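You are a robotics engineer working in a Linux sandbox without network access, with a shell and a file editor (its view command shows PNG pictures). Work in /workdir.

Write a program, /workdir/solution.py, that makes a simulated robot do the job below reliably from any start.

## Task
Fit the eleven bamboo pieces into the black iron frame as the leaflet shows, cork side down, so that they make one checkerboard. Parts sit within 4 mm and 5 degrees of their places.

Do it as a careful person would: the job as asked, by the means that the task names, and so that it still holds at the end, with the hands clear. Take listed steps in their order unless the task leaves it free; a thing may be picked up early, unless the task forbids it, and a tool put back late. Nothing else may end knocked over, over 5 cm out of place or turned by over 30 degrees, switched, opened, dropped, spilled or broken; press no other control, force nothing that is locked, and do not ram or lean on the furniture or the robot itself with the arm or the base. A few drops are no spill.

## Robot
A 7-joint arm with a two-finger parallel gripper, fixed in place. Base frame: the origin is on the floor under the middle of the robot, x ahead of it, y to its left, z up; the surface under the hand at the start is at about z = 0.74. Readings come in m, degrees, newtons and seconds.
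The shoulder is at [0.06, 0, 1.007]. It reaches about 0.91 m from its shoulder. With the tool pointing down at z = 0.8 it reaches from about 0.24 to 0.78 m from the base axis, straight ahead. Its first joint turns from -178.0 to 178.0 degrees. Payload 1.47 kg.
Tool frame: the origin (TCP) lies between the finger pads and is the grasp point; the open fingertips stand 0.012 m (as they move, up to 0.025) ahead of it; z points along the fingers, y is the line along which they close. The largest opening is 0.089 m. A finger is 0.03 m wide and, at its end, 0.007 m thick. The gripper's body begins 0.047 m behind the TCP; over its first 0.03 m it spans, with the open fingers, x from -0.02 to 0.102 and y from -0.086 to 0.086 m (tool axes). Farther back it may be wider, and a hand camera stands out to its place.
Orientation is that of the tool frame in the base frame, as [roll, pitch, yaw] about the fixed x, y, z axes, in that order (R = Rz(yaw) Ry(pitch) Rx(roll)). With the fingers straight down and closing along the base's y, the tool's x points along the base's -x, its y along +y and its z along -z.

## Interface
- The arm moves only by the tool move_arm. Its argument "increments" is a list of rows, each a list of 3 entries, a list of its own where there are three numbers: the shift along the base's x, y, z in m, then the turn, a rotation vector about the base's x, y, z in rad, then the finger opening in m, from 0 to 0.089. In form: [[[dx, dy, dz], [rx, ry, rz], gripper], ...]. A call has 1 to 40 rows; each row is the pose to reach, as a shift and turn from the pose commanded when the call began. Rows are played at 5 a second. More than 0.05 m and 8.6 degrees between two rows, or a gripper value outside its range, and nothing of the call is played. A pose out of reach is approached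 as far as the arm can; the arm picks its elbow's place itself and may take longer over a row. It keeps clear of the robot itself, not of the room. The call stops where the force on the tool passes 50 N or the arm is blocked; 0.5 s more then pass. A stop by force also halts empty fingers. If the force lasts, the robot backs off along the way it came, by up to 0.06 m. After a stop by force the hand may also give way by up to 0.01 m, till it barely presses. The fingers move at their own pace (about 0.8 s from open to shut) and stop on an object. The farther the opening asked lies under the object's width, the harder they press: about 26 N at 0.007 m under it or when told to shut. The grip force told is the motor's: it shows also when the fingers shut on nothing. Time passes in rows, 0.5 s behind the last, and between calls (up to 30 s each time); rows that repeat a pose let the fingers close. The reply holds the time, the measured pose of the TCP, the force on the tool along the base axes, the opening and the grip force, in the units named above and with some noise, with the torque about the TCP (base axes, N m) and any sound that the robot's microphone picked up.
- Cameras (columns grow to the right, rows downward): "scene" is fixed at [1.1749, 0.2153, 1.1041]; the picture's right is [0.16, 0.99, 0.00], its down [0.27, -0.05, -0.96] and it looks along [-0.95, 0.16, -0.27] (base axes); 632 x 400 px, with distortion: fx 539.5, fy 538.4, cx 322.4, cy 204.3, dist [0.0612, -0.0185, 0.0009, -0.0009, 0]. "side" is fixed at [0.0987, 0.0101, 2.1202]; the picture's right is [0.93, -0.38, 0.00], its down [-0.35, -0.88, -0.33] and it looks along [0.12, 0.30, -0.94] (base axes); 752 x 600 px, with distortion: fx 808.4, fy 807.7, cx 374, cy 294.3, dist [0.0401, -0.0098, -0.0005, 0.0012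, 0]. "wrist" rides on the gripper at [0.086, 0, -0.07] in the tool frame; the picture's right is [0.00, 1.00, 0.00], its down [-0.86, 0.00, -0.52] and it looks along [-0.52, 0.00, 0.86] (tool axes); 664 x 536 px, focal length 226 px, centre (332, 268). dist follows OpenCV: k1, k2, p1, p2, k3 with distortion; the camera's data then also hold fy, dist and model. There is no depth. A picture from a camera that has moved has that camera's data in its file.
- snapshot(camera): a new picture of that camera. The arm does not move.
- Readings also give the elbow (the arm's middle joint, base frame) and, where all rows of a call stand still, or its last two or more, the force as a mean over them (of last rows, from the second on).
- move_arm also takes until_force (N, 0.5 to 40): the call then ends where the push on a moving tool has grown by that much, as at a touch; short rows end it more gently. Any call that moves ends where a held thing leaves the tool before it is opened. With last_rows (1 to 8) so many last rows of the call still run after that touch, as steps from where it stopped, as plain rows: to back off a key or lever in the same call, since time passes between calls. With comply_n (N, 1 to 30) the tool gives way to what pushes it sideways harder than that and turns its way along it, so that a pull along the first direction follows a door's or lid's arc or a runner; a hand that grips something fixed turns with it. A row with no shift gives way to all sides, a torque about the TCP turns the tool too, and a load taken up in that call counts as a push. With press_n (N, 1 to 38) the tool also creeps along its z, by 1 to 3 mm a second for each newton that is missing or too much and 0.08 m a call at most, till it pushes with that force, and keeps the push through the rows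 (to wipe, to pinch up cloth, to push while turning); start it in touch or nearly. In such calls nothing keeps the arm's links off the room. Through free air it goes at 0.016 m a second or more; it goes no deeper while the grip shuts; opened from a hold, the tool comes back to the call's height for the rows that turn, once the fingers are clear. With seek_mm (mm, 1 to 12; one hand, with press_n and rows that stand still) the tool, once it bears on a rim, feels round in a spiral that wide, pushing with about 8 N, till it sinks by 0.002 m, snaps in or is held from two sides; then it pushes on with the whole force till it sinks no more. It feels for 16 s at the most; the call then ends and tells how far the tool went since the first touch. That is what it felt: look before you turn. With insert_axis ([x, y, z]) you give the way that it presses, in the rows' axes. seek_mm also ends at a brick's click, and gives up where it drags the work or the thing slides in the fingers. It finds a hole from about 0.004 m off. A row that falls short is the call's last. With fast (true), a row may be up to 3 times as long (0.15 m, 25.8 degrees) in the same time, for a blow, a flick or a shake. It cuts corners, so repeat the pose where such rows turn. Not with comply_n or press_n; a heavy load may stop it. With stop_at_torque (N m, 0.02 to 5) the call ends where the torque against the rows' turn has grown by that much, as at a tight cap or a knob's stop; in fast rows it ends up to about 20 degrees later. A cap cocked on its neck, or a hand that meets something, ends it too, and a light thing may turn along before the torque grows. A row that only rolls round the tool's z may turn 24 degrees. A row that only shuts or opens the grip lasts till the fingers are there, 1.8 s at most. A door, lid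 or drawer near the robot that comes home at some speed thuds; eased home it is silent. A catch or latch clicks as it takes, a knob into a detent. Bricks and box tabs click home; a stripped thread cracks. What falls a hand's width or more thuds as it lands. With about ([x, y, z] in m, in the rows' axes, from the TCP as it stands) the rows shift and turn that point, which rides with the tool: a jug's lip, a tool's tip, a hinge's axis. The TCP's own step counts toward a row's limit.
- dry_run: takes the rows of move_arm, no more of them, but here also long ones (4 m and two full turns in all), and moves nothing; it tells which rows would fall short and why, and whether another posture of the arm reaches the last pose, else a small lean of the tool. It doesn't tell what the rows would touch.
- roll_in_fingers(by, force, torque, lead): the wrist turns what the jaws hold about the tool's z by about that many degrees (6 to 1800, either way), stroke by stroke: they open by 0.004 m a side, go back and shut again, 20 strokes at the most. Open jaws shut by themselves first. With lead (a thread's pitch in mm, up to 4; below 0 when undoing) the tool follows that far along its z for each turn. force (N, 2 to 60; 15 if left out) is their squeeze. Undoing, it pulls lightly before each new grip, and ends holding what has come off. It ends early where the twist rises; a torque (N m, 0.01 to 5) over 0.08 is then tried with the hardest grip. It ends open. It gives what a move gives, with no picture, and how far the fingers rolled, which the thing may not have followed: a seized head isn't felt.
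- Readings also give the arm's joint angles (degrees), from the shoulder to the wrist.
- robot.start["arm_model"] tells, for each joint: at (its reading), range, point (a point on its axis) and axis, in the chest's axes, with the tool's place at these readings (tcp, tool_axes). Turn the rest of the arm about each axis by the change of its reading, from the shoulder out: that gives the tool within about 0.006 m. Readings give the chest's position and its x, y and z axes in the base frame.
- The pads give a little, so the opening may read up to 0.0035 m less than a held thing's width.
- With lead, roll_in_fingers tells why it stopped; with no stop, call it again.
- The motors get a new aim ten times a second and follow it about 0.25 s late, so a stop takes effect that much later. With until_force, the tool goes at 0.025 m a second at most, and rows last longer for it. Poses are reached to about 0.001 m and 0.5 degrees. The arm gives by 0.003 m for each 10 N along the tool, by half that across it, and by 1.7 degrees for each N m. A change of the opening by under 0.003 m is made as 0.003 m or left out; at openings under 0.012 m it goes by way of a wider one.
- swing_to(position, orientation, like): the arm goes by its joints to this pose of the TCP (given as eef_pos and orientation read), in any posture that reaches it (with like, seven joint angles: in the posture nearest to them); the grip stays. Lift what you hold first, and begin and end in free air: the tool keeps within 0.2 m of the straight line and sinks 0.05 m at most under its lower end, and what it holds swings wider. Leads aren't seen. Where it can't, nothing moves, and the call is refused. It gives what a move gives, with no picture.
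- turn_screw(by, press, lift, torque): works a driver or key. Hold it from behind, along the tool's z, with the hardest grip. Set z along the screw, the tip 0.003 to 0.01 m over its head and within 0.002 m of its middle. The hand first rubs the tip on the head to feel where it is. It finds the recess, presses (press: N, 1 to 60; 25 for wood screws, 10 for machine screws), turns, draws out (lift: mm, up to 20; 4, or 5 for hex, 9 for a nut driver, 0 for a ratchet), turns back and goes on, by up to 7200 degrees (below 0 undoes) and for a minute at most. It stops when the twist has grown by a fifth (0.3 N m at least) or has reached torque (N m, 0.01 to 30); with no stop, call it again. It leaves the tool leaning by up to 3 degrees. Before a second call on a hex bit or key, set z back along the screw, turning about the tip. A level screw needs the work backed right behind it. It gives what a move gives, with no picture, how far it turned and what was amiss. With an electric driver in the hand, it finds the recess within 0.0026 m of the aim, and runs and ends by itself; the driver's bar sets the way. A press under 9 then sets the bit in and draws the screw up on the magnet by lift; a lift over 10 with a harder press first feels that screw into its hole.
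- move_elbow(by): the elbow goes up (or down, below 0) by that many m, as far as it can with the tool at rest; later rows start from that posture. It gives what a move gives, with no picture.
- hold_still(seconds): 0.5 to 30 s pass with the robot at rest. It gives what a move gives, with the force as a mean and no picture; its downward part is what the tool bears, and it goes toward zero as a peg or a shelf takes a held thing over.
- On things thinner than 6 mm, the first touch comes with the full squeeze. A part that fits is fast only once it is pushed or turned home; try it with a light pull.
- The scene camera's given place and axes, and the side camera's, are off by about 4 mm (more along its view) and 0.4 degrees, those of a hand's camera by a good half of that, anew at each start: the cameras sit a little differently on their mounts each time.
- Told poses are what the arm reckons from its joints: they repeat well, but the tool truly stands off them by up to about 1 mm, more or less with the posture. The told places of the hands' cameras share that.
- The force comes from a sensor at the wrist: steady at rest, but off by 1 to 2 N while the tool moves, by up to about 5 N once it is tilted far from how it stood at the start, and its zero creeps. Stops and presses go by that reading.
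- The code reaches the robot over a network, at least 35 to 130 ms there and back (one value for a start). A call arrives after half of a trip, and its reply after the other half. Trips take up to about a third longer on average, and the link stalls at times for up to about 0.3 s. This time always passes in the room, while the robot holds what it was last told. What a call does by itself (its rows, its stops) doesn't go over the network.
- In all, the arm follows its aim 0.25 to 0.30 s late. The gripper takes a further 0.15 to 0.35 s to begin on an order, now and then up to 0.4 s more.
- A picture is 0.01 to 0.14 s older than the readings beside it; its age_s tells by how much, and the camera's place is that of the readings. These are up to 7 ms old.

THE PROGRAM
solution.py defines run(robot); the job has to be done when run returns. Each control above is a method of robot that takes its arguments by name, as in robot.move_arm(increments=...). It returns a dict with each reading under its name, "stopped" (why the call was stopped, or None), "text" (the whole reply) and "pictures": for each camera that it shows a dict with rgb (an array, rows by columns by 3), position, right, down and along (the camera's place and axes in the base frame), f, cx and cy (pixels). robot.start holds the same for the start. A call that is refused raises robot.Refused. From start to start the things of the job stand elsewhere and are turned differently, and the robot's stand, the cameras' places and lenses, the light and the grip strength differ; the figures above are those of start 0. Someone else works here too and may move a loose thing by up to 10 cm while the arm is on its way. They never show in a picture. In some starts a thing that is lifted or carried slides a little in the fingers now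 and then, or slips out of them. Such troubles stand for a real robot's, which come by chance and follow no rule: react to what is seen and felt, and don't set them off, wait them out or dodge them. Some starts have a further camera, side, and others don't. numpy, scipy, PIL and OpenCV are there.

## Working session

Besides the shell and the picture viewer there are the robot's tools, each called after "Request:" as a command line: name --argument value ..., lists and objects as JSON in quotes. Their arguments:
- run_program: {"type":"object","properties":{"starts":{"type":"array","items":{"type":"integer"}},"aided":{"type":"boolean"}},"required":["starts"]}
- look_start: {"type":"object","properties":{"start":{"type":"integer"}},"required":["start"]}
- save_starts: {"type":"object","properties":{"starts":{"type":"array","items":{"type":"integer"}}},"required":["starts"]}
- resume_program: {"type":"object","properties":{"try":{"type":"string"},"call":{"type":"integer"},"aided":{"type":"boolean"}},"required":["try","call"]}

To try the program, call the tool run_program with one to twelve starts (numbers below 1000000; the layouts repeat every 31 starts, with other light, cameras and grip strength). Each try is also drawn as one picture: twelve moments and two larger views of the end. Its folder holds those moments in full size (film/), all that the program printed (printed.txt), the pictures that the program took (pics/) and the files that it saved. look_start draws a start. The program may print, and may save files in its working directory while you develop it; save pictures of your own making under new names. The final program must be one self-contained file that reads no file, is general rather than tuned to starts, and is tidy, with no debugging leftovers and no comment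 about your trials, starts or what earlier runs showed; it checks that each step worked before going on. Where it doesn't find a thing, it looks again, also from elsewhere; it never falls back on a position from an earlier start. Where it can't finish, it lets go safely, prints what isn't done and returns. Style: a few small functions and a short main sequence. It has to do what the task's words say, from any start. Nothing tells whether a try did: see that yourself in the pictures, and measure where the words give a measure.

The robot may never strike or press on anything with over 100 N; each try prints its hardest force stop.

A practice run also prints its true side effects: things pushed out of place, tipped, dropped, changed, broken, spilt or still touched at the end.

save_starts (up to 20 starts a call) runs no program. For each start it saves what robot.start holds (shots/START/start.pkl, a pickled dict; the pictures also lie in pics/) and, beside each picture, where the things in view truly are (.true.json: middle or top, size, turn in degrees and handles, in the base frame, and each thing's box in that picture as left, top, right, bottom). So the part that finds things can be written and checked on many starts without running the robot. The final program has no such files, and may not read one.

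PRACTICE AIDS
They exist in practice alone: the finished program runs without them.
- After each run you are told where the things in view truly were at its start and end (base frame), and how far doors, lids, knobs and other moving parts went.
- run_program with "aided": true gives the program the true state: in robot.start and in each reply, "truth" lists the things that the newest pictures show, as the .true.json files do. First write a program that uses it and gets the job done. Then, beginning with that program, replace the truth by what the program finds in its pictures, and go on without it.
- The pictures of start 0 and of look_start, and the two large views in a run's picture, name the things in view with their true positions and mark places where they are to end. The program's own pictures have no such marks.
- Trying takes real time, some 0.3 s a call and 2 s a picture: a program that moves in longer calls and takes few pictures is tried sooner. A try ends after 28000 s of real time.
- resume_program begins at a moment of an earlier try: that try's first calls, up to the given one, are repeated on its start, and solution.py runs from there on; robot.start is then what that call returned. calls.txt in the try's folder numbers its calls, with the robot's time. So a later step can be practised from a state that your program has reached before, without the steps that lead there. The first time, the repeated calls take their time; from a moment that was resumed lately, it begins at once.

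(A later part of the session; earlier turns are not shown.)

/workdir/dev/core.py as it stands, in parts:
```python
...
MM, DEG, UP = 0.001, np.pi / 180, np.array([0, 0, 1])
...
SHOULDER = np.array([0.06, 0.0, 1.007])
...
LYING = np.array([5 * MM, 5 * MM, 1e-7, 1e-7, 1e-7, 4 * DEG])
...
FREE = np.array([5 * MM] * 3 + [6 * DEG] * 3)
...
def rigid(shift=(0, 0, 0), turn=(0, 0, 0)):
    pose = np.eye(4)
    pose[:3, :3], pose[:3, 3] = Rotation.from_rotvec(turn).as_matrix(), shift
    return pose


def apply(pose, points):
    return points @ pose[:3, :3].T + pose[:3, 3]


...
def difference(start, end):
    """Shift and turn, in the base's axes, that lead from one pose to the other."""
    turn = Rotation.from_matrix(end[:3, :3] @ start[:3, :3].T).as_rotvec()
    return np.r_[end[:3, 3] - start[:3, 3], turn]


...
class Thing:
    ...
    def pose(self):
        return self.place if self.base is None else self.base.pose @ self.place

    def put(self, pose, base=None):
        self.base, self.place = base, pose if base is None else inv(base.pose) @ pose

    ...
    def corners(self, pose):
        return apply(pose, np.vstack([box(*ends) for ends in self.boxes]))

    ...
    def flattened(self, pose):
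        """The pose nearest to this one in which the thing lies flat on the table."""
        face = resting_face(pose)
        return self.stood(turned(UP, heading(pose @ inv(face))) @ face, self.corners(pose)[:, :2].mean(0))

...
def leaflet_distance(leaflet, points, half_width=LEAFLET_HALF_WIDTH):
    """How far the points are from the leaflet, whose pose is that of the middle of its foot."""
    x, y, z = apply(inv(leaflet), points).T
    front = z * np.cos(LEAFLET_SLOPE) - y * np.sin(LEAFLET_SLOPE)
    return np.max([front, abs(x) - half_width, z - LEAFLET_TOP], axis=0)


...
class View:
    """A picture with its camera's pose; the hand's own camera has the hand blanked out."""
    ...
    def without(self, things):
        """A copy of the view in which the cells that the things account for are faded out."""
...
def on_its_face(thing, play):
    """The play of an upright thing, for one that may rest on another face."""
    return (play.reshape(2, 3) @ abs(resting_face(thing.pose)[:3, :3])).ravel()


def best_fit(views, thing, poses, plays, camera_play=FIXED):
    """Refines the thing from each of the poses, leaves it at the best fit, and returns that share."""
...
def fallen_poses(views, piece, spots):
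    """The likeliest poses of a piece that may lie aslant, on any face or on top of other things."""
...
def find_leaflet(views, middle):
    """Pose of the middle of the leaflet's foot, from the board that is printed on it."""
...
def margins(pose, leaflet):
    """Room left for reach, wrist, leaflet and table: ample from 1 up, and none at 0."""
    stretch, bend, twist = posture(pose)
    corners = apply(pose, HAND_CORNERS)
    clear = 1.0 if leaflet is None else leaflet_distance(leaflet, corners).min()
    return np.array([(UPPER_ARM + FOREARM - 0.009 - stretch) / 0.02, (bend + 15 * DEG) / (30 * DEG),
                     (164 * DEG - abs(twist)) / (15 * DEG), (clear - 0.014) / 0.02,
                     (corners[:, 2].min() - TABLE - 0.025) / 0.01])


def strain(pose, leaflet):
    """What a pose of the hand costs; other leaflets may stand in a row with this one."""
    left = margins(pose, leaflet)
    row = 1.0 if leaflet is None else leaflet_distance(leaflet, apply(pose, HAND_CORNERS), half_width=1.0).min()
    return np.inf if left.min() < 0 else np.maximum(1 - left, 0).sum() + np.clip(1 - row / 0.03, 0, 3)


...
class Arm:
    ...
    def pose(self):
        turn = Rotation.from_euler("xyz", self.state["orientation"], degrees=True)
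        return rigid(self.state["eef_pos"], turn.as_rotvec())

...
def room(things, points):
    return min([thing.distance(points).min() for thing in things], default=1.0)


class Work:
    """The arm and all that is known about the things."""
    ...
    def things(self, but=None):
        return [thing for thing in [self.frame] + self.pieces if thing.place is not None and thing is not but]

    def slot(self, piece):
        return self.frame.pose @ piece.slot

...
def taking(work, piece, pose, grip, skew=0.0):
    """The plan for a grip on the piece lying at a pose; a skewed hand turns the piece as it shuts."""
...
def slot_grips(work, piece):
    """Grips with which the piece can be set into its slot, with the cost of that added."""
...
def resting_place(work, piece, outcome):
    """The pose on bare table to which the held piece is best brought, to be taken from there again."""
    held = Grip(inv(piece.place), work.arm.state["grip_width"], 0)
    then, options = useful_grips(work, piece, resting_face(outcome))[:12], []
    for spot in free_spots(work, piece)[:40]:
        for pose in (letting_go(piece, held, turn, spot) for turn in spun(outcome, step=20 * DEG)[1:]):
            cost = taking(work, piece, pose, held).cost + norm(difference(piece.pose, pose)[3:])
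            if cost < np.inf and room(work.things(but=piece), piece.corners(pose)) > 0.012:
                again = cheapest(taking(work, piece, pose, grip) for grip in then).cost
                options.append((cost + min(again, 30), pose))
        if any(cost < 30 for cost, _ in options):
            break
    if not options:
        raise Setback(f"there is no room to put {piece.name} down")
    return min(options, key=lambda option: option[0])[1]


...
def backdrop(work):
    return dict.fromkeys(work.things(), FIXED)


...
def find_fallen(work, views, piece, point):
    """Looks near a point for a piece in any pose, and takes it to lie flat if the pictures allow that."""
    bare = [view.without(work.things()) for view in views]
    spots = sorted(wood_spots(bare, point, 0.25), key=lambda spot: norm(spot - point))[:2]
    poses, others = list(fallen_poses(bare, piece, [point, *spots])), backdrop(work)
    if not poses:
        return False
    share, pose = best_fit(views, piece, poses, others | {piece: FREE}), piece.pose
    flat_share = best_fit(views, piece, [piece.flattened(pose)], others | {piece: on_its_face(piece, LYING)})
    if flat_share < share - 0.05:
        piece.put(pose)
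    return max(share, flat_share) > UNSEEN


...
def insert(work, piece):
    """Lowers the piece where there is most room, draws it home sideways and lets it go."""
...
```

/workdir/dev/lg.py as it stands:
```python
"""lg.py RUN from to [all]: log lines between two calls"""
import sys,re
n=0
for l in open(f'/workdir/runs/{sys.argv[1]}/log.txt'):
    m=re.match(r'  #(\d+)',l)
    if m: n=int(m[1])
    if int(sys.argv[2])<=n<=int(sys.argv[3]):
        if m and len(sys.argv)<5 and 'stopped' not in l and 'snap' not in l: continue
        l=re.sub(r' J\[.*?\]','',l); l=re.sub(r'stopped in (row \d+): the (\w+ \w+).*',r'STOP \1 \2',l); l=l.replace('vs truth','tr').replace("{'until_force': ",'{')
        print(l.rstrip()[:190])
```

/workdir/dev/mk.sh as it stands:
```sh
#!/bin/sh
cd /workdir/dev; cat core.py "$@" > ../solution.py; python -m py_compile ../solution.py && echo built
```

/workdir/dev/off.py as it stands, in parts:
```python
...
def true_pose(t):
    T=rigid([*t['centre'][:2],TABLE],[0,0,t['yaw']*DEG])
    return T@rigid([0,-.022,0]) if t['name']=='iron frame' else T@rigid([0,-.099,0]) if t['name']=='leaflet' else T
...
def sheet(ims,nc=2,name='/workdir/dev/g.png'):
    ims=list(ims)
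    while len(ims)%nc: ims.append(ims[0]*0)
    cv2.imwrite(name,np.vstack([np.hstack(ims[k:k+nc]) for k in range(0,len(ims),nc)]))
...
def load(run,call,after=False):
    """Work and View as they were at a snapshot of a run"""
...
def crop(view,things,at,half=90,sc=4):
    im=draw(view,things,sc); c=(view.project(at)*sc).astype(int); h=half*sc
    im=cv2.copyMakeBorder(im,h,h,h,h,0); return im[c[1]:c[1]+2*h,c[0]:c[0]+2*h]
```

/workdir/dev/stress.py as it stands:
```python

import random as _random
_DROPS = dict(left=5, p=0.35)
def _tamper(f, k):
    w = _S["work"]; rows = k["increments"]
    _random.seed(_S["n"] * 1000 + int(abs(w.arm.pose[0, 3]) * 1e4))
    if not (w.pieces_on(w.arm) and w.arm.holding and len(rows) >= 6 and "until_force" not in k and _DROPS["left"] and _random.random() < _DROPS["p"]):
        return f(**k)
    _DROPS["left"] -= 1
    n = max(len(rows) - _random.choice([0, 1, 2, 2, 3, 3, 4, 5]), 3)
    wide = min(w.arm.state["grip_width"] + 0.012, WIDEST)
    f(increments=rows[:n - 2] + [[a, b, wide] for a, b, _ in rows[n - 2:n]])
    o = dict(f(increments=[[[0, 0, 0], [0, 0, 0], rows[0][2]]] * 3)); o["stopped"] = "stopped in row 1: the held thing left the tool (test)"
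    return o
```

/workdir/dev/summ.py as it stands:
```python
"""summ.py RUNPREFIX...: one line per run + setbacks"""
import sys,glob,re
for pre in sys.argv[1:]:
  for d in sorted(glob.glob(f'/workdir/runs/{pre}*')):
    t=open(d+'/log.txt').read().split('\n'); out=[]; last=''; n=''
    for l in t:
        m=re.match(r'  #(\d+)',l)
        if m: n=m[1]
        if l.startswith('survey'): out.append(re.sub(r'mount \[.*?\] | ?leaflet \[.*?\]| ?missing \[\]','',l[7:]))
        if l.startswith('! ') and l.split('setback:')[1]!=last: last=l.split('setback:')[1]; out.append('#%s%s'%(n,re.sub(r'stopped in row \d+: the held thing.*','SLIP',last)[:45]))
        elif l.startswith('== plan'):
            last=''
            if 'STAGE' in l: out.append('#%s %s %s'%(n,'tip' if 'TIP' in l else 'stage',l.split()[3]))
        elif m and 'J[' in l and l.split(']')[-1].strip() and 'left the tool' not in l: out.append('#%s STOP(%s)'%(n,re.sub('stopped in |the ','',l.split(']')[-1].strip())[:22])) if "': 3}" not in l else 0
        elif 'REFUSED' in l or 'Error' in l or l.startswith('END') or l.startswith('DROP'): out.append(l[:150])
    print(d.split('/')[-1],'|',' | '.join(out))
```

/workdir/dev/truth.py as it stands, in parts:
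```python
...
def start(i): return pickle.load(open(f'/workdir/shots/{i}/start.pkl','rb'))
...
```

Request:
run_program --starts '[3,7]' --aided true

```text
start 3: the program ran to its end; ended at 784 s after 430 calls; force stops 0; side effects: none; picture: runs/016_start3/film.png
truly, at the start (base frame, m): iron frame middle [0.369, 0.57, 0.749], turned -3.0 degrees; long bamboo piece middle [0.403, 0.319, 0.75], turned 167.0 degrees; square bamboo piece middle [0.603, 0.603, 0.75], turned 4.0 degrees; corner bamboo piece middle [0.625, 0.395, 0.75], turned -42.0 degrees; hooked bamboo piece middle [0.241, 0.396, 0.75], turned -40.0 degrees; stepped bamboo piece middle [0.541, 0.399, 0.75], turned 45.0 degrees; tee bamboo piece middle [0.094, 0.337, 0.75], turned -19.0 degrees; notched bamboo piece middle [0.512, 0.572, 0.75], turned 78.0 degrees; thick bamboo piece middle [0.175, 0.611, 0.75], turned 41.0 degrees; zigzag bamboo piece middle [0.346, 0.401, 0.75], turned -162.0 degrees; angle bamboo piece middle [0.593, 0.509, 0.75], turned -10.0 degrees; crooked bamboo piece middle [0.114, 0.503, 0.75], turned 19.0 degrees; half corn cob middle [-0.06, 0.378, 0.762], turned -10.0 degrees; corn holder middle [-0.016, 0.52, 0.749], turned 160.0 degrees
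truly, at the end (base frame, m): iron frame middle [0.369, 0.57, 0.749], turned -3.0 degrees; long bamboo piece middle [0.322, 0.498, 0.758], turned -3.0 degrees; square bamboo piece middle [0.366, 0.527, 0.758], turned 177.0 degrees; corner bamboo piece middle [0.304, 0.552, 0.758], turned -4.0 degrees; hooked bamboo piece middle [0.386, 0.515, 0.758], turned -4.0 degrees; stepped bamboo piece middle [0.306, 0.583, 0.758], turned -4.0 degrees; tee bamboo piece middle [0.431, 0.555, 0.758], turned -4.0 degrees; notched bamboo piece middle [0.422, 0.587, 0.758], turned -3.0 degrees; thick bamboo piece middle [0.429, 0.513, 0.758], turned -3.0 degrees; zigzag bamboo piece middle [0.338, 0.581, 0.758], turned -3.0 degrees; angle bamboo piece middle [0.314, 0.541, 0.758], turned -3.0 degrees; crooked bamboo piece middle [0.379, 0.579, 0.758], turned 177.0 degrees; leaflet middle [0.36, 0.787, 0.873], turned 0.0 degrees; corn holder middle [-0.016, 0.52, 0.749], turned 160.0 degrees; corn holder middle [-0.057, 0.616, 0.749], turned -165.0 degrees; half corn cob middle [-0.06, 0.378, 0.763], turned -10.0 degrees
All eleven pieces sit in the frame.
calls 430 seated 11 cpu 64

start 7: the program ran to its end; ended at 878 s after 492 calls; force stops 0; side effects: none; picture: runs/016_start7/film.png
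truly, at the start (base frame, m): iron frame middle [0.462, 0.526, 0.749], turned -1.0 degrees; long bamboo piece middle [0.452, 0.33, 0.75], turned -112.0 degrees; square bamboo piece middle [0.359, 0.362, 0.75], turned -123.0 degrees; corner bamboo piece middle [0.541, 0.309, 0.75], turned -157.0 degrees; hooked bamboo piece middle [0.259, 0.353, 0.75], turned -13.0 degrees; stepped bamboo piece middle [0.648, 0.436, 0.75], turned 5.0 degrees; tee bamboo piece middle [0.191, 0.278, 0.75], turned 88.0 degrees; notched bamboo piece middle [0.629, 0.521, 0.75], turned -172.0 degrees; thick bamboo piece middle [0.301, 0.485, 0.75], turned -146.0 degrees; zigzag bamboo piece middle [0.192, 0.567, 0.75], turned -2.0 degrees; angle bamboo piece middle [0.674, 0.348, 0.75], turned 76.0 degrees; crooked bamboo piece middle [0.166, 0.379, 0.75], turned -113.0 degrees; leaflet middle [0.46, 0.737, 0.873], turned 0.0 degrees
truly, at the end (base frame, m): iron frame middle [0.462, 0.526, 0.749], turned -1.0 degrees; long bamboo piece middle [0.418, 0.452, 0.758], turned -1.0 degrees; square bamboo piece middle [0.461, 0.483, 0.758], turned -1.0 degrees; corner bamboo piece middle [0.399, 0.506, 0.758], turned -2.0 degrees; hooked bamboo piece middle [0.482, 0.473, 0.758], turned -1.0 degrees; stepped bamboo piece middle [0.4, 0.537, 0.758], turned -1.0 degrees; tee bamboo piece middle [0.525, 0.514, 0.758], turned -1.0 degrees; notched bamboo piece middle [0.516, 0.545, 0.758], turned -1.0 degrees; thick bamboo piece middle [0.524, 0.472, 0.758], turned -1.0 degrees; zigzag bamboo piece middle [0.431, 0.536, 0.758], turned -1.0 degrees; angle bamboo piece middle [0.409, 0.494, 0.758], turned -1.0 degrees; crooked bamboo piece middle [0.473, 0.536, 0.758], turned -1.0 degrees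; leaflet middle [0.46, 0.737, 0.873], turned 0.0 degrees; corn holder middle [0.084, 0.47, 0.749], turned 160.0 degrees; corn holder middle [0.043, 0.566, 0.749], turned -165.0 degrees; half corn cob middle [0.04, 0.328, 0.762], turned -10.0 degrees
All eleven pieces sit in the frame.
calls 492 seated 11 cpu 73
```

```bash
cd /workdir/dev; python summ.py 016 | cut -c1-900; python - <<'EOF'
import sys; sys.path.insert(0,'/workdir/dev')
from off import *
vs=[]
for c in (338,340,342):
    w,v=load('015_start3',c); vs.append(v)
p=w.pieces[8]; p.place=None; point=np.array([.394,.349])
bare=[v.without(w.things()) for v in vs]
poses=list(fallen_poses(bare,p,[point])); o=backdrop(w)
for q in poses: print(q[2].round(2), '%.2f'%best_fit(vs,p,[q],o|{p:FREE}), p.pose[2].round(3), p.pose[:2,3].round(4))
best_fit(vs,p,poses,o|{p:FREE}); ims=[crop(v,[p],p.pose[:3,3],50,3) for v in vs]
print(best_fit(vs,p,[p.flattened(p.pose)],o|{p:on_its_face(p,LYING)}), p.pose.round(3))
ims+=[crop(v,[p],p.pose[:3,3],50,3) for v in vs]
sheet(ims,3)
EOF
```

```text
016_start3 |  | DROP plan {'piece 2': 1, 'piece 5': 2, 'piece 8': 1, 'piece 9': 2} | #29 tip 2 | #49 tip 2 | #124 tip 5 | #144 tip 5 | #164 tip 5 | #184 tip 5 | #260 tip 8 | #280 tip 8 | #315 tip 9 | #333 tip 9 | #354 tip 9 | END seated 11
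016_start7 |  | DROP plan {'piece 5': 2, 'piece 7': 2, 'piece 9': 1, 'piece 10': 2} | #41 piece 2 has slid in the fingers | #57 piece 2 has slid in the fingers | #96 stage 4 | #125 tip 5 | #143 tip 5 | #164 tip 5 | #184 tip 5 | #246 tip 7 | #253 SLIP | #262 tip 7 | #280 tip 7 | #337 tip 9 | #374 tip 10 | #394 tip 10 | #414 tip 10 | #432 tip 10 | END seated 11
[-0.    0.07 -1.    0.76] 0.91 [-0.009  0.138 -0.99   0.76 ] [0.3943 0.3639]
[-0.    0.21 -0.98  0.76] 0.96 [-0.015  0.263 -0.965  0.759] [0.3942 0.3636]
[ 0.    0.62 -0.79  0.76] 0.72 [ 0.014  0.44  -0.898  0.759] [0.3944 0.3634]
[-0.   -0.56 -0.83  0.76] 0.71 [ 0.003 -0.408 -0.913  0.759] [0.3948 0.3642]
[ 0.    0.62 -0.79  0.76] 0.74 [ 0.013  0.44  -0.898  0.759] [0.3944 0.3634]
0.8846153846153848 [[-1.    -0.004 -0.     0.394]
 [-0.004  1.    -0.     0.364]
 [ 0.    -0.    -1.     0.76 ]
 [ 0.     0.     0.     1.   ]]
```

View /workdir/dev/g.png

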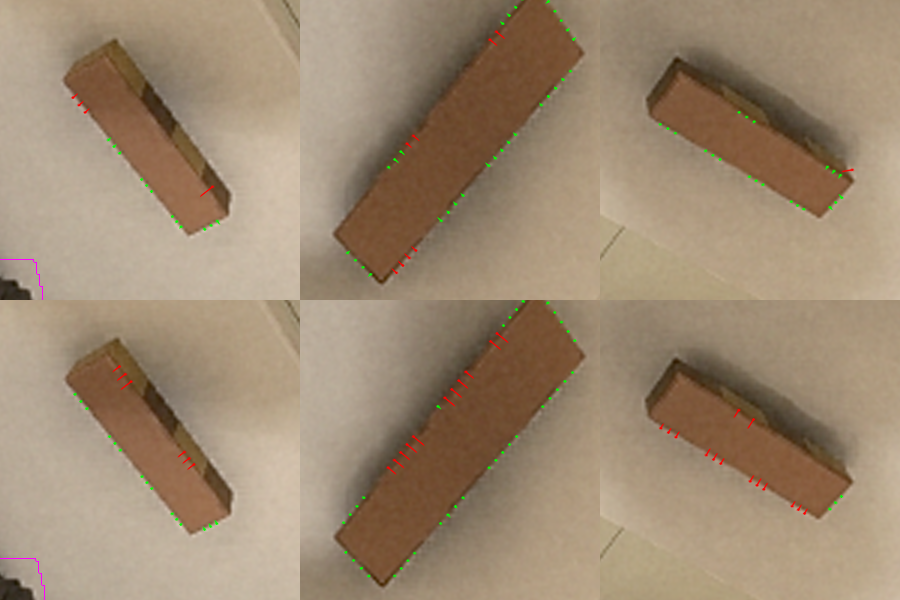

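```bash
cd /workdir/dev; python - <<'EOF'
s = open('core.py').read()
a="    if flat_share < share - 0.05:\n"
assert a in s
s=s.replace(a,"    if share - flat_share > (0.03 if room(others, piece.corners(pose)) < 0.012 else 0.2):\n")
open('core.py','w').write(s)
EOF
./mk.sh trailer.py stress.py; cp core.py core_v5.py
```

```text
built
```

Request:
run_program --starts '[5,8,10,11,13,14]' --aided true

```text
start 5: the program ran to its end; ended at 550 s after 317 calls; force stops 0; side effects: none; picture: runs/017_start5/film.png
truly, at the start (base frame, m): iron frame middle [0.305, 0.517, 0.749], turned 86.0 degrees; long bamboo piece middle [0.055, 0.366, 0.75], turned -51.0 degrees; square bamboo piece middle [0.398, 0.335, 0.75], turned -30.0 degrees; corner bamboo piece middle [0.282, 0.346, 0.75], turned -61.0 degrees; hooked bamboo piece middle [0.2, 0.319, 0.75], turned 178.0 degrees; stepped bamboo piece middle [0.46, 0.494, 0.75], turned 66.0 degrees; tee bamboo piece middle [0.042, 0.558, 0.75], turned -175.0 degrees; notched bamboo piece middle [0.468, 0.578, 0.75], turned -155.0 degrees; thick bamboo piece middle [0.142, 0.547, 0.75], turned 112.0 degrees; zigzag bamboo piece middle [0.02, 0.464, 0.75], turned 109.0 degrees; angle bamboo piece middle [0.517, 0.395, 0.75], turned 90.0 degrees; crooked bamboo piece middle [0.15, 0.408, 0.75], turned 169.0 degrees; half corn cob middle [-0.11, 0.328, 0.762], turned -10.0 degrees; corn holder middle [-0.066, 0.47, 0.749], turned 160.0 degrees
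truly, at the end (base frame, m): iron frame middle [0.305, 0.517, 0.749], turned 86.0 degrees; long bamboo piece middle [0.376, 0.47, 0.758], turned 86.0 degrees; square bamboo piece middle [0.347, 0.514, 0.758], turned 86.0 degrees; corner bamboo piece middle [0.322, 0.454, 0.758], turned 86.0 degrees; hooked bamboo piece middle [0.359, 0.534, 0.758], turned 85.0 degrees; stepped bamboo piece middle [0.291, 0.456, 0.758], turned 86.0 degrees; tee bamboo piece middle [0.321, 0.579, 0.758], turned 85.0 degrees; notched bamboo piece middle [0.289, 0.571, 0.758], turned 86.0 degrees; thick bamboo piece middle [0.363, 0.576, 0.758], turned 85.0 degrees; zigzag bamboo piece middle [0.293, 0.487, 0.758], turned 86.0 degrees; angle bamboo piece middle [0.333, 0.463, 0.758], turned 85.0 degrees; crooked bamboo piece middle [0.296, 0.529, 0.758], turned -94.0 degrees; leaflet middle [0.31, 0.737, 0.873], turned 0.0 degrees; corn holder middle [-0.066, 0.47, 0.749], turned 160.0 degrees; corn holder middle [-0.107, 0.566, 0.749], turned -165.0 degrees; half corn cob middle [-0.11, 0.328, 0.762], turned -10.0 degrees
All eleven pieces sit in the frame.
calls 312 seated 11 cpu 62

start 8: the program ran to its end; ended at 459 s after 268 calls; force stops 0; side effects: none; picture: runs/017_start8/film.png
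truly, at the start (base frame, m): iron frame middle [0.41, 0.515, 0.749], turned 0.0 degrees; long bamboo piece middle [0.49, 0.311, 0.75], turned -118.0 degrees; square bamboo piece middle [0.356, 0.344, 0.75], turned -81.0 degrees; corner bamboo piece middle [0.636, 0.298, 0.75], turned -6.0 degrees; hooked bamboo piece middle [0.203, 0.293, 0.75], turned 175.0 degrees; stepped bamboo piece middle [0.661, 0.492, 0.75], turned -42.0 degrees; tee bamboo piece middle [0.267, 0.448, 0.75], turned 88.0 degrees; notched bamboo piece middle [0.567, 0.514, 0.75], turned 57.0 degrees; thick bamboo piece middle [0.262, 0.54, 0.75], turned -173.0 degrees; zigzag bamboo piece middle [0.171, 0.529, 0.75], turned 134.0 degrees; angle bamboo piece middle [0.639, 0.383, 0.75], turned 167.0 degrees; crooked bamboo piece middle [0.163, 0.418, 0.75], turned -123.0 degrees; corn holder middle [0.034, 0.47, 0.749], turned 160.0 degrees; half corn cob middle [-0.01, 0.328, 0.762], turned -10.0 degrees; corn holder middle [-0.053, 0.454, 0.749], turned 120.0 degrees; corn holder middle [-0.007, 0.566, 0.749], turned -165.0 degrees
truly, at the end (base frame, m): iron frame middle [0.41, 0.515, 0.749], turned 0.0 degrees; long bamboo piece middle [0.368, 0.44, 0.758], turned -1.0 degrees; square bamboo piece middle [0.41, 0.472, 0.758], turned 1.0 degrees; corner bamboo piece middle [0.347, 0.493, 0.758], turned 0.0 degrees; hooked bamboo piece middle [0.431, 0.461, 0.758], turned 0.0 degrees; stepped bamboo piece middle [0.347, 0.524, 0.758], turned 0.0 degrees; tee bamboo piece middle [0.473, 0.505, 0.758], turned 0.0 degrees; notched bamboo piece middle [0.462, 0.535, 0.758], turned 0.0 degrees; thick bamboo piece middle [0.473, 0.462, 0.758], turned 0.0 degrees; zigzag bamboo piece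 middle [0.378, 0.525, 0.758], turned 0.0 degrees; angle bamboo piece middle [0.357, 0.483, 0.758], turned 0.0 degrees; crooked bamboo piece middle [0.42, 0.525, 0.758], turned 1.0 degrees; leaflet middle [0.433, 0.727, 0.873], turned 1.0 degrees; corn holder middle [0.034, 0.47, 0.749], turned 160.0 degrees; corn holder middle [-0.007, 0.566, 0.749], turned -165.0 degrees; half corn cob middle [-0.01, 0.328, 0.762], turned -10.0 degrees
All eleven pieces sit in the frame.
calls 266 seated 11 cpu 48

start 10: the program ran to its end; ended at 476 s after 269 calls; force stops 0; side effects: none; picture: runs/017_start10/film.png
truly, at the start (base frame, m): iron frame middle [0.239, 0.487, 0.749], turned 3.0 degrees; long bamboo piece middle [0.118, 0.325, 0.75], turned -1.0 degrees; square bamboo piece middle [0.409, 0.408, 0.75], turned -70.0 degrees; corner bamboo piece middle [0.409, 0.505, 0.75], turned 176.0 degrees; hooked bamboo piece middle [0.302, 0.318, 0.75], turned 7.0 degrees; stepped bamboo piece middle [0.397, 0.58, 0.75], turned 170.0 degrees; tee bamboo piece middle [0.22, 0.331, 0.75], turned -153.0 degrees; notched bamboo piece middle [0.499, 0.522, 0.75], turned -17.0 degrees; thick bamboo piece middle [0.083, 0.59, 0.75], turned -62.0 degrees; zigzag bamboo piece middle [-0.021, 0.647, 0.75], turned 17.0 degrees; angle bamboo piece middle [0.513, 0.421, 0.75], turned -139.0 degrees; crooked bamboo piece middle [0.054, 0.391, 0.75], turned 13.0 degrees
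truly, at the end (base frame, m): iron frame middle [0.239, 0.487, 0.749], turned 3.0 degrees; long bamboo piece middle [0.201, 0.411, 0.758], turned 4.0 degrees; square bamboo piece middle [0.242, 0.445, 0.758], turned 3.0 degrees; corner bamboo piece middle [0.177, 0.462, 0.758], turned 3.0 degrees; hooked bamboo piece middle [0.263, 0.435, 0.758], turned 3.0 degrees; stepped bamboo piece middle [0.175, 0.493, 0.758], turned 2.0 degrees; tee bamboo piece middle [0.302, 0.48, 0.758], turned 3.0 degrees; notched bamboo piece middle [0.29, 0.51, 0.758], turned 3.0 degrees; thick bamboo piece middle [0.304, 0.437, 0.758], turned 3.0 degrees; zigzag bamboo piece middle [0.207, 0.495, 0.758], turned 3.0 degrees; angle bamboo piece middle [0.188, 0.453, 0.758], turned 3.0 degrees; crooked bamboo piece middle [0.249, 0.498, 0.758], turned -177.0 degrees; leaflet middle [0.26, 0.737, 0.873], turned 0.0 degrees; corn holder middle [-0.116, 0.47, 0.749], turned 160.0 degrees; half corn cob middle [-0.16, 0.328, 0.762], turned -10.0 degrees; corn holder middle [-0.157, 0.566, 0.749], turned -165.0 degrees
All eleven pieces sit in the frame.
calls 267 seated 11 cpu 51

start 11: the program ran to its end; ended at 570 s after 323 calls; force stops 0; side effects: none; picture: runs/017_start11/film.png
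truly, at the start (base frame, m): iron frame middle [0.41, 0.518, 0.749], turned 0.0 degrees; long bamboo piece middle [0.332, 0.379, 0.75], turned 8.0 degrees; square bamboo piece middle [0.444, 0.374, 0.75], turned -8.0 degrees; corner bamboo piece middle [0.575, 0.414, 0.75], turned 50.0 degrees; hooked bamboo piece middle [0.103, 0.304, 0.75], turned -9.0 degrees; stepped bamboo piece middle [0.394, 0.291, 0.75], turned 50.0 degrees; tee bamboo piece middle [0.218, 0.322, 0.75], turned 132.0 degrees; notched bamboo piece middle [0.524, 0.328, 0.75], turned -84.0 degrees; thick bamboo piece middle [0.254, 0.485, 0.75], turned 76.0 degrees; zigzag bamboo piece middle [0.243, 0.572, 0.75], turned 105.0 degrees; angle bamboo piece middle [0.616, 0.537, 0.75], turned -70.0 degrees; crooked bamboo piece middle [0.14, 0.523, 0.75], turned 116.0 degrees
truly, at the end (base frame, m): iron frame middle [0.41, 0.518, 0.749], turned 0.0 degrees; long bamboo piece middle [0.368, 0.442, 0.758], turned 0.0 degrees; square bamboo piece middle [0.41, 0.475, 0.758], turned 0.0 degrees; corner bamboo piece middle [0.347, 0.496, 0.758], turned 0.0 degrees; hooked bamboo piece middle [0.431, 0.464, 0.758], turned 0.0 degrees; stepped bamboo piece middle [0.347, 0.527, 0.758], turned 0.0 degrees; tee bamboo piece middle [0.473, 0.506, 0.758], turned 0.0 degrees; notched bamboo piece middle [0.462, 0.538, 0.758], turned 0.0 degrees; thick bamboo piece middle [0.474, 0.465, 0.758], turned 0.0 degrees; zigzag bamboo piece middle [0.379, 0.527, 0.758], turned 1.0 degrees; angle bamboo piece middle [0.358, 0.485, 0.758], turned 0.0 degrees; crooked bamboo piece middle [0.42, 0.527, 0.758], turned -180.0 degrees; leaflet middle [0.414, 0.73, 0.873], turned -1.0 degrees; corn holder middle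 [0.033, 0.47, 0.749], turned 160.0 degrees; corn holder middle [-0.007, 0.566, 0.749], turned -165.0 degrees; half corn cob middle [-0.01, 0.328, 0.762], turned -10.0 degrees
All eleven pieces sit in the frame.
calls 318 seated 11 cpu 58

start 13: the program ran to its end; ended at 495 s after 290 calls; force stops 0; side effects: none; picture: runs/017_start13/film.png
truly, at the start (base frame, m): iron frame middle [0.403, 0.407, 0.749], turned -42.0 degrees; long bamboo piece middle [0.181, 0.403, 0.75], turned -152.0 degrees; square bamboo piece middle [0.281, 0.298, 0.75], turned 88.0 degrees; corner bamboo piece middle [0.584, 0.344, 0.75], turned -150.0 degrees; hooked bamboo piece middle [0.17, 0.497, 0.75], turned 117.0 degrees; stepped bamboo piece middle [0.353, 0.226, 0.75], turned 79.0 degrees; tee bamboo piece middle [0.248, 0.533, 0.75], turned 41.0 degrees; notched bamboo piece middle [0.52, 0.249, 0.75], turned -114.0 degrees; thick bamboo piece middle [0.293, 0.725, 0.75], turned -45.0 degrees; zigzag bamboo piece middle [0.316, 0.61, 0.75], turned 89.0 degrees; angle bamboo piece middle [0.448, 0.171, 0.75], turned -99.0 degrees; crooked bamboo piece middle [0.082, 0.539, 0.75], turned -80.0 degrees; leaflet middle [0.561, 0.604, 0.873], turned -46.0 degrees
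truly, at the end (base frame, m): iron frame middle [0.403, 0.407, 0.749], turned -42.0 degrees; long bamboo piece middle [0.323, 0.379, 0.758], turned -41.0 degrees; square bamboo piece middle [0.375, 0.376, 0.758], turned 139.0 degrees; corner bamboo piece middle [0.342, 0.433, 0.758], turned -42.0 degrees; hooked bamboo piece middle [0.384, 0.354, 0.758], turned -42.0 degrees; stepped bamboo piece middle [0.363, 0.456, 0.758], turned -42.0 degrees; tee bamboo piece middle [0.442, 0.356, 0.758], turned -42.0 degrees; notched bamboo piece middle [0.456, 0.387, 0.758], turned -42.0 degrees; thick bamboo piece middle [0.414, 0.325, 0.758], turned -42.0 degrees; zigzag bamboo piece middle [0.386, 0.435, 0.758], turned -42.0 degrees; angle bamboo piece middle [0.343, 0.418, 0.758], turned -42.0 degrees; crooked bamboo piece middle [0.418, 0.407, 0.758], turned -41.0 degrees; leaflet middle [0.561, 0.604, 0.873], turned -46.0 degrees; corn holder middle [0.109, 0.698, 0.749], turned 115.0 degrees; half corn cob middle [-0.023, 0.628, 0.762], turned -55.0 degrees
All eleven pieces sit in the frame.
calls 285 seated 11 cpu 51

start 14: the program ran to its end; ended at 579 s after 327 calls; force stops 0; side effects: none; picture: runs/017_start14/film.png
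truly, at the start (base frame, m): iron frame middle [0.334, 0.505, 0.749], turned 2.0 degrees; long bamboo piece middle [0.218, 0.324, 0.75], turned 70.0 degrees; square bamboo piece middle [0.141, 0.302, 0.75], turned -174.0 degrees; corner bamboo piece middle [0.509, 0.31, 0.75], turned 170.0 degrees; hooked bamboo piece middle [0.409, 0.309, 0.75], turned -88.0 degrees; stepped bamboo piece middle [0.527, 0.478, 0.75], turned 132.0 degrees; tee bamboo piece middle [0.028, 0.651, 0.75], turned -175.0 degrees; notched bamboo piece middle [0.605, 0.586, 0.75], turned 112.0 degrees; thick bamboo piece middle [0.145, 0.597, 0.75], turned 80.0 degrees; zigzag bamboo piece middle [0.117, 0.519, 0.75], turned 0.0 degrees; angle bamboo piece middle [0.588, 0.344, 0.75], turned 72.0 degrees; crooked bamboo piece middle [0.118, 0.405, 0.75], turned -20.0 degrees; leaflet middle [0.36, 0.737, 0.873], turned 0.0 degrees
truly, at the end (base frame, m): iron frame middle [0.334, 0.505, 0.749], turned 2.0 degrees; long bamboo piece middle [0.295, 0.428, 0.758], turned 2.0 degrees; square bamboo piece middle [0.335, 0.462, 0.758], turned 2.0 degrees; corner bamboo piece middle [0.272, 0.48, 0.758], turned 2.0 degrees; hooked bamboo piece middle [0.357, 0.453, 0.758], turned 2.0 degrees; stepped bamboo piece middle [0.271, 0.512, 0.758], turned 2.0 degrees; tee bamboo piece middle [0.397, 0.497, 0.758], turned 2.0 degrees; notched bamboo piece middle [0.386, 0.527, 0.758], turned 2.0 degrees; thick bamboo piece middle [0.399, 0.454, 0.758], turned 1.0 degrees; zigzag bamboo piece middle [0.302, 0.513, 0.758], turned 2.0 degrees; angle bamboo piece middle [0.282, 0.471, 0.758], turned 3.0 degrees; crooked bamboo piece middle [0.344, 0.515, 0.758], turned 2.0 degrees; leaflet middle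 [0.36, 0.737, 0.873], turned 0.0 degrees; corn holder middle [-0.016, 0.47, 0.749], turned 160.0 degrees; corn holder middle [-0.057, 0.566, 0.749], turned -165.0 degrees; half corn cob middle [-0.06, 0.328, 0.762], turned -10.0 degrees
All eleven pieces sit in the frame.
calls 322 seated 11 cpu 64
```

```bash
cd /workdir/dev; python summ.py 017 | cut -c1-1200
```

```text
017_start10 |  | #55 piece 3 is not where it was | #131 SLIP | #234 SLIP | END seated 11
017_start11 |  | #17 piece 1 is not where it was | #33 SLIP | #73 SLIP | #89 SLIP | #120 SLIP | #155 SLIP | END seated 11
017_start13 |  | #56 SLIP | #71 SLIP | #120 SLIP | #208 SLIP | #239 SLIP | END seated 11
017_start14 |  | #20 SLIP | #71 SLIP | #98 stage 4 | #137 SLIP | #232 SLIP | #273 SLIP | END seated 11
017_start5 |  | #20 SLIP | #90 SLIP | #106 SLIP | #156 SLIP | #255 SLIP | END seated 11
017_start8 |  | #37 SLIP | #108 SLIP | #214 piece 10 is not where it was | END seated 11
```

```bash
cd /workdir/dev; cat > moved.py <<'EOF'
"""moved.py RUNPREFIX...: when things other than the handled piece moved, by the truth"""
import sys,glob,pickle,numpy as np
for pre in sys.argv[1:]:
  for d in sorted(glob.glob(f'/workdir/runs/{pre}*')):
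    L=pickle.load(open(d+'/looks.pkl','rb')); last={}; out=[]
    for c in sorted(L):
        for n,t in L[c]['truth'].items():
            if 'bamboo' in n: continue
            p=np.r_[t['centre'],t['yaw']]
            if n in last and (np.linalg.norm(p[:3]-last[n][1][:3])>.0025 or abs(p[3]-last[n][1][3])>1.5) and n!='corn holder':
                out.append('%s #%d-%d %s'%(n,last[n][0],c,np.round((p-last[n][1])*(1000,1000,1000,1))))
                last[n]=(c,p)
            elif n not in last: last[n]=(c,p)
            else: last[n]=(c,last[n][1])
    print(d.split('/')[-1],'; '.join(out))
EOF
python moved.py 013 014 015 016 017
```

```text
013_start1 half corn cob #7-9 [   0. -180.    0.   -6.]
013_start12 
013_start15 
013_start20 
013_start26 leaflet #19-30 [ 3.  9.  0. -2.]; half corn cob #70-72 [-180.    0.    0.    6.]; half corn cob #118-120 [180.   0.   0.  -6.]
013_start9 
014_start2 
014_start3 
014_start4 leaflet #71-73 [-600.    0.    0.    0.]; leaflet #73-80 [600.   0.   0.   0.]
014_start6 
015_start2 
015_start3 
016_start3 
016_start7 
017_start10 
017_start11 
017_start13 
017_start14 leaflet #130-132 [-600.    0.    0.    0.]; leaflet #132-141 [600.   0.   0.   0.]
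017_start5 
017_start8 
```

```bash
cd /workdir/dev; python lg.py 013_start26 15 32 all | cut -c1-175; python - <<'EOF'
import pickle,glob,json
for r in ('017_start8','017_start11','013_start26'):
    L=pickle.load(open(f'/workdir/runs/{r}/looks.pkl','rb'))
    print(r,[(c,L[c]['truth']['leaflet']['centre'],L[c]['truth']['leaflet']['yaw']) for c in sorted(L) if 'leaflet' in L[c]['truth']][:8:2])
for s in range(0,34):
    for f in glob.glob(f'/workdir/shots/{s}/pics/*.true.json'):
        j=json.load(open(f)); j=j if isinstance(j,list) else j.get('things',j)
        l=[t for t in j if t['name']=='leaflet']
        if l: print(s,l[0]['centre'],l[0]['yaw'],end=' | '); break
EOF
```

```text
  #15 move n10 {5} t32 pos [0.5765, 0.5012, 0.774] ori [179.9, -7.9, 40.6] g56.8/0 F[0.1, -0.2, 0.0]
  #16 move n3  t34 pos [0.5765, 0.5012, 0.7743] ori [-180.0, -7.9, 40.6] g41.2/20 F[0.1, -0.3, 0.2]
  #17 move n3  t35 pos [0.5763, 0.5013, 0.8174] ori [179.9, -7.9, 40.6] g41.2/19 F[0.0, -0.3, 0.3]
 > insert
  #18 move n8  t37 pos [0.3594, 0.5227, 0.8171] ori [-180.0, -8.1, 86.0] g41.2/20 F[0.7, -0.2, -0.3]
  #19 snapshot
    fit piece 1 n1 0.64 moved [-0.34 0.06 0.15 | -0.05 0.01 0.01]  tr [ 0.5 -0.2 -0.1] yaw 0.0 tilt 0 mytilt 0
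! insert setback: piece 1 has slid in the fingers
! next_step setback: piece 1 has slid in the fingers
 > recover
  #20 move n1  t38 pos [0.359, 0.5228, 0.8318] ori [-180.0, -8.0, 85.9] g41.2/19 F[0.4, 0.1, -0.2]
 > set_down
    resting place [0.259 0.625 0.74 ] hand [   0.66   72.49    0.77 -162.49    8.     -0.  ] 0.5s
  #21 move n22  t44 pos [0.2694, 0.6231, 0.8186] ori [-180.0, -8.2, -75.2] g41.2/19 F[0.5, -0.2, 0.0]
  #22 move n3  t45 pos [0.2584, 0.6315, 0.8179] ori [-179.8, -7.9, -90.0] g41.2/20 F[0.2, -0.5, -0.2]
  #23 move n6 {3} t47 pos [0.2581, 0.631, 0.7897] ori [-179.8, -7.9, -90.0] g41.2/19 F[0.4, -1.0, 0.5]
  #24 move n9 {3} t49 pos [0.2585, 0.6306, 0.779] ori [-179.8, -8.0, -90.0] g41.2/20 F[0.1, -1.1, 0.0] STOP row 8 force on
  #25 move n3  t51 pos [0.2587, 0.6308, 0.7795] ori [-179.8, -8.0, -90.0] g48.9/0 F[0.4, 0.0, 0.3]
  #26 move n2  t52 pos [0.258, 0.6308, 0.8139] ori [-179.8, -8.0, -90.0] g48.9/0 F[0.4, -0.4, -0.2]
  #27 move n3  t54 pos [0.2581, 0.631, 0.8144] ori [-179.8, -7.9, -90.0] g56.8/0 F[0.5, -0.4, -0.1]
  #28 move n2  t54 pos [0.2581, 0.6313, 0.8404] ori [-179.8, -7.9, -90.0] g56.8/0 F[-0.1, -0.3, 0.0]
== plan piece 1 cost 1.2 width 42 grip [-0. -3. 32.]: r0.66 az72 turn-162 lean-0 -> r0.61 az60 turn26 lean-0 SLOT (0.4s)
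  #29 move n3  t56 pos [0.2594, 0.6278, 0.8166] ori [179.9, -0.1, -90.0] g56.8/0 F[0.5, 0.0, 0.2]
 > measure_piece
  #30 snapshot
    fit piece 1 n2 0.92 moved [-0.55 -3.84 0.08 | 0.00 0.00 2.16]  tr [0.6 0.6 0.1] yaw 0.2 tilt 0 mytilt 0
 > take
  #31 move n2  t57 pos [0.2588, 0.6247, 0.7908] ori [-180.0, 0.0, -87.7] g56.8/0 F[0.4, -0.2, 0.1]
  #32 move n10 {5} t60 pos [0.2585, 0.6247, 0.7727] ori [-180.0, 0.0, -87.7] g56.8/0 F[0.3, -0.1, 0.3]
017_start8 [(5, [0.433, 0.727, 0.873], 1.0), (9, [0.433, 0.727, 0.873], 1.0), (13, [0.433, 0.727, 0.873], 1.0), (21, [0.433, 0.727, 0.873], 1.0)]
017_start11 [(5, [0.414, 0.73, 0.873], -1.0), (9, [0.414, 0.73, 0.873], -1.0), (13, [0.414, 0.73, 0.873], -1.0), (17, [0.414, 0.73, 0.873], -1.0)]
013_start26 [(3, [0.41, 0.737, 0.873], 0.0), (7, [0.41, 0.737, 0.873], 0.0), (11, [0.41, 0.737, 0.873], 0.0), (19, [0.41, 0.737, 0.873], 0.0)]
7 [0.46, 0.737, 0.873] 0.0 | 13 [0.561, 0.604, 0.873] -46.0 | 14 [0.36, 0.737, 0.873] 0.0 | 22 [0.359, 0.73, 0.873] -2.0 | 29 [0.36, 0.737, 0.873] 0.0 | 31 [0.31, 0.737, 0.873] 0.0 | 
```

```bash
cd /workdir/dev; cat truth.py | head -30; cat t11.py | head -40; python - <<'EOF'
import pickle,glob,numpy as np
for d in sorted(glob.glob('/workdir/runs/008*')):
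    L=pickle.load(open(d+'/log.pkl','rb')); last={}; out=[]
    for k,(tag,T,w,pic,tr) in enumerate(L):
        for t in tr:
            n=t['name']; p=np.r_[t['centre'],t['yaw']]
            if 'corn ' in n and 'corner' not in n: continue
            if n in last and .004<np.linalg.norm(p[:3]-last[n][:3])<.15: out.append('%s @%d %s'%(n,k,np.round((p-last[n])*(1000,1000,1000,1))))
            last[n]=p
    print(d[-11:],last.get('leaflet'),out)
EOF
```

```text
import pickle,json,glob,os,numpy as np
def start(i): return pickle.load(open(f'/workdir/shots/{i}/start.pkl','rb'))
def things(i):
    th={}
    for f in glob.glob(f'/workdir/shots/{i}/pics/*.true.json'):
        for t in json.load(open(f))['things']: th[t['name']]=t
    return th
from off import *
import truth
for i in map(int,sys.argv[1:]):
    s=truth.start(i); th=truth.things(i); w=Work(types.SimpleNamespace(start=s))
    w.frame.put(true_pose(th['iron frame']))
    for p,k in zip(w.pieces,NAMES): p.put(true_pose(th[NAMES[k]+' bamboo piece']))
    w.leaflet=find_leaflet([View(p) for n,p in s['pictures'].items() if n!='wrist'],w.frame.pose[:2,3])
    w.table_points=[t.pose[:2,3] for t in w.things()]; out=[]; t0=time.time()
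    for p in w.pieces:
        for k in range(3):
            try: pl=plan_move(w,p)
            except Setback as e: out.append('FAIL'); p.put(w.slot(p),w.frame); break
            q=to_polar(p.pose@pl.approach); out.append('%s%.0f/%.0f/%.1f%s'%('' if pl.goal is None else 'S',pl.grip.width/MM,q[4]/DEG,pl.cost,('v%.0f'%(release_height(w,p,w.slot(p)@pl.grip.pose,pl.grip.width,0)/MM)).replace('v0','') if pl.goal is None else 'k%.0f'%(difference(pl.grip.pose,pl.approach)[5]/DEG)))
            if pl.goal is None: p.put(w.slot(p),w.frame); break
            p.put(pl.goal)
    print(i,'L' if w.leaflet is not None else '-','%.0fs'%(time.time()-t0),' '.join(out))
/008_start1 [ 7.87e-01 -1.00e-02  8.73e-01 -9.00e+01] []
008_start11 [ 0.414  0.73   0.873 -1.   ] []
008_start12 [ 0.389  0.729  0.873 -1.   ] []
008_start13 [  0.561   0.604   0.873 -46.   ] []
008_start15 [ 0.466  0.731  0.873 -1.   ] ['iron frame @4 [-29.   5.   0.   5.]']
008_start17 [0.424 0.781 0.873 1.   ] ['iron frame @4 [-17. -60.   0.   4.]', 'iron frame @5 [-2. -8.  0.  0.]']
008_start20 [ 9.37e-01  4.00e-02  8.73e-01 -9.00e+01] []
008_start22 [ 0.359  0.73   0.873 -2.   ] []
008_start24 [0.47  0.73  0.873 1.   ] []
008_start29 [0.36  0.737 0.873 0.   ] []
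/008_start5 [0.31  0.737 0.873 0.   ] []
/008_start9 [0.46  0.787 0.873 0.   ] []
```

```bash
cd /workdir/dev; python - <<'EOF'
s = open('core.py').read()
a='''            cost = taking(work, piece, pose, held).cost + norm(difference(piece.pose, pose)[3:])
            if cost < np.inf and room(work.things(but=piece), piece.corners(pose)) > 0.012:
'''
b='''            cost = taking(work, piece, pose, held).cost + norm(difference(piece.pose, pose)[3:])
            corners = piece.corners(pose)
            space = min(room(work.things(but=piece), corners), leaflet_distance(work.leaflet, corners).min() - 0.02)
            if cost < np.inf and space > 0.012:
'''
assert a in s; s=s.replace(a,b)
a='''    x, y, z = apply(inv(leaflet), points).T
'''
b='''    if leaflet is None:
        return np.ones(len(points))
    x, y, z = apply(inv(leaflet), points).T
'''
assert a in s; s=s.replace(a,b)
a="    clear = 1.0 if leaflet is None else leaflet_distance(leaflet, corners).min()\n"
assert a in s; s=s.replace(a,"    clear = leaflet_distance(leaflet, corners).min()\n")
a="    row = 1.0 if leaflet is None else leaflet_distance("
assert a in s; s=s.replace(a,"    row = leaflet_distance(")
open('core.py','w').write(s)
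EOF
cat > t22.py <<'EOF'
"""slot feasibility with the frame moved by 10 cm"""
from off import *
import truth
for i in map(int,sys.argv[1:]):
    s=truth.start(i); th=truth.things(i); w=Work(types.SimpleNamespace(start=s))
    F=true_pose(th['iron frame'])
    w.leaflet=find_leaflet([View(p) for n,p in s['pictures'].items() if n!='wrist'],F[:2,3])
    if 'leaflet' in th: w.leaflet=true_pose(th['leaflet'])
    if w.leaflet is None: print(i,'no leaflet'); continue
    out=[]
    for a in range(0,360,45):
        for d in (0.1,0.08,0.06,0.04,0.02,0):
            G=rigid((d*np.cos(a*DEG),d*np.sin(a*DEG),0))@F
            if leaflet_distance(w.leaflet,w.frame.corners(G)).min()>-0.002: break
        w.frame.put(G); worst=0; bad=[]
        for p in w.pieces: p.place=p.base=None
        for n,p in enumerate(w.pieces):
            g=next(iter(slot_grips(w,p)),None)
            if g is None: bad.append(n+1)
            p.put(w.slot(p),w.frame)
        out.append('%d:%.0f%s'%(a,d*100,bad or ''))
    print(i,'r%.2f'%norm(F[:2,3]-SHOULDER[:2]),' '.join(out),flush=True)
EOF
time python t22.py $(seq 0 30)
```

```text
0 r0.55 0:10 45:2 90:2 135:2 180:10 225:10 270:10 315:10
1 r0.48 0:2 45:4 90:10 135:10 180:10 225:10 270:10 315:4
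2 r0.58 0:10 45:4 90:2 135:4 180:10 225:10 270:10 315:10
3 r0.63 0:10 45:2 90:2 135:2 180:10 225:10 270:10 315:10
4 r0.62 0:10 45:4 90:4 135:4 180:10 225:10 270:10 315:10
5 r0.58 0:10 45:2 90:2 135:2 180:10 225:10 270:10 315:10
6 r0.65 0:10 45:2 90:0 135:2 180:10 225:10 270:10 315:10
7 r0.64 0:10 45:2 90:0 135:2 180:10 225:10 270:10 315:10
8 r0.60 0:10 45:2 90:2 135:2 180:10 225:10 270:10 315:10
9 r0.68 0:10 45:2 90:2 135:2 180:10 225:10 270:10 315:10
10 r0.50 0:10 45:8 90:6 135:8 180:10 225:10 270:10 315:10
11 r0.61 0:10 45:2 90:2 135:2 180:10 225:10 270:10 315:10
12 r0.60 0:10 45:2 90:2 135:2 180:10 225:10 270:10 315:10
13 r0.51 0:8 45:4 90:8 135:10 180:10 225:10 270:10 315:10
14 r0.56 0:10 45:4 90:4 135:4 180:10 225:10 270:10 315:10
15 r0.70 0:10[11] 45:2 90:2 135:2 180:10 225:10 270:10 315:10
16 r0.53 0:10 45:6 90:4 135:6 180:10 225:10 270:10 315:10
17 r0.65 0:10 45:4 90:2 135:2 180:10 225:10 270:10 315:10
18 r0.59 0:10 45:4 90:2 135:4 180:10 225:10 270:10 315:10
19 r0.58 0:10 45:4 90:4 135:4 180:10 225:10 270:10 315:10
20 r0.64 0:2 45:2 90:10 135:10 180:10 225:10 270:10 315:2
21 r0.63 0:10 45:6 90:4 135:6 180:10 225:10 270:10 315:10
22 r0.57 0:10 45:4 90:4 135:4 180:10 225:10 270:10 315:10
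23 r0.64 0:10 45:4 90:2 135:4 180:10 225:10 270:10 315:10
24 r0.63 0:10 45:2 90:2 135:2 180:10 225:10 270:10 315:10
25 r0.65 0:10 45:4 90:2 135:4 180:10 225:10 270:10 315:10
26 r0.61 0:10 45:4 90:2 135:4 180:10 225:10 270:10 315:10
27 r0.65 0:10 45:2 90:2 135:2 180:10 225:10 270:10 315:10
28 r0.59 0:10 45:4 90:4 135:4 180:10 225:10 270:10 315:10
29 r0.58 0:10 45:2 90:2 135:2 180:10 225:10 270:10 315:10
30 r0.61 0:10 45:2 90:2 135:2 180:10 225:10 270:10 315:10
real	0m24.842s
user	0m24.741s
sys	0m0.212s
```

```bash
cd /workdir/dev; ./mk.sh trailer.py; cp core.py core_v6.py
```

```text
built
```

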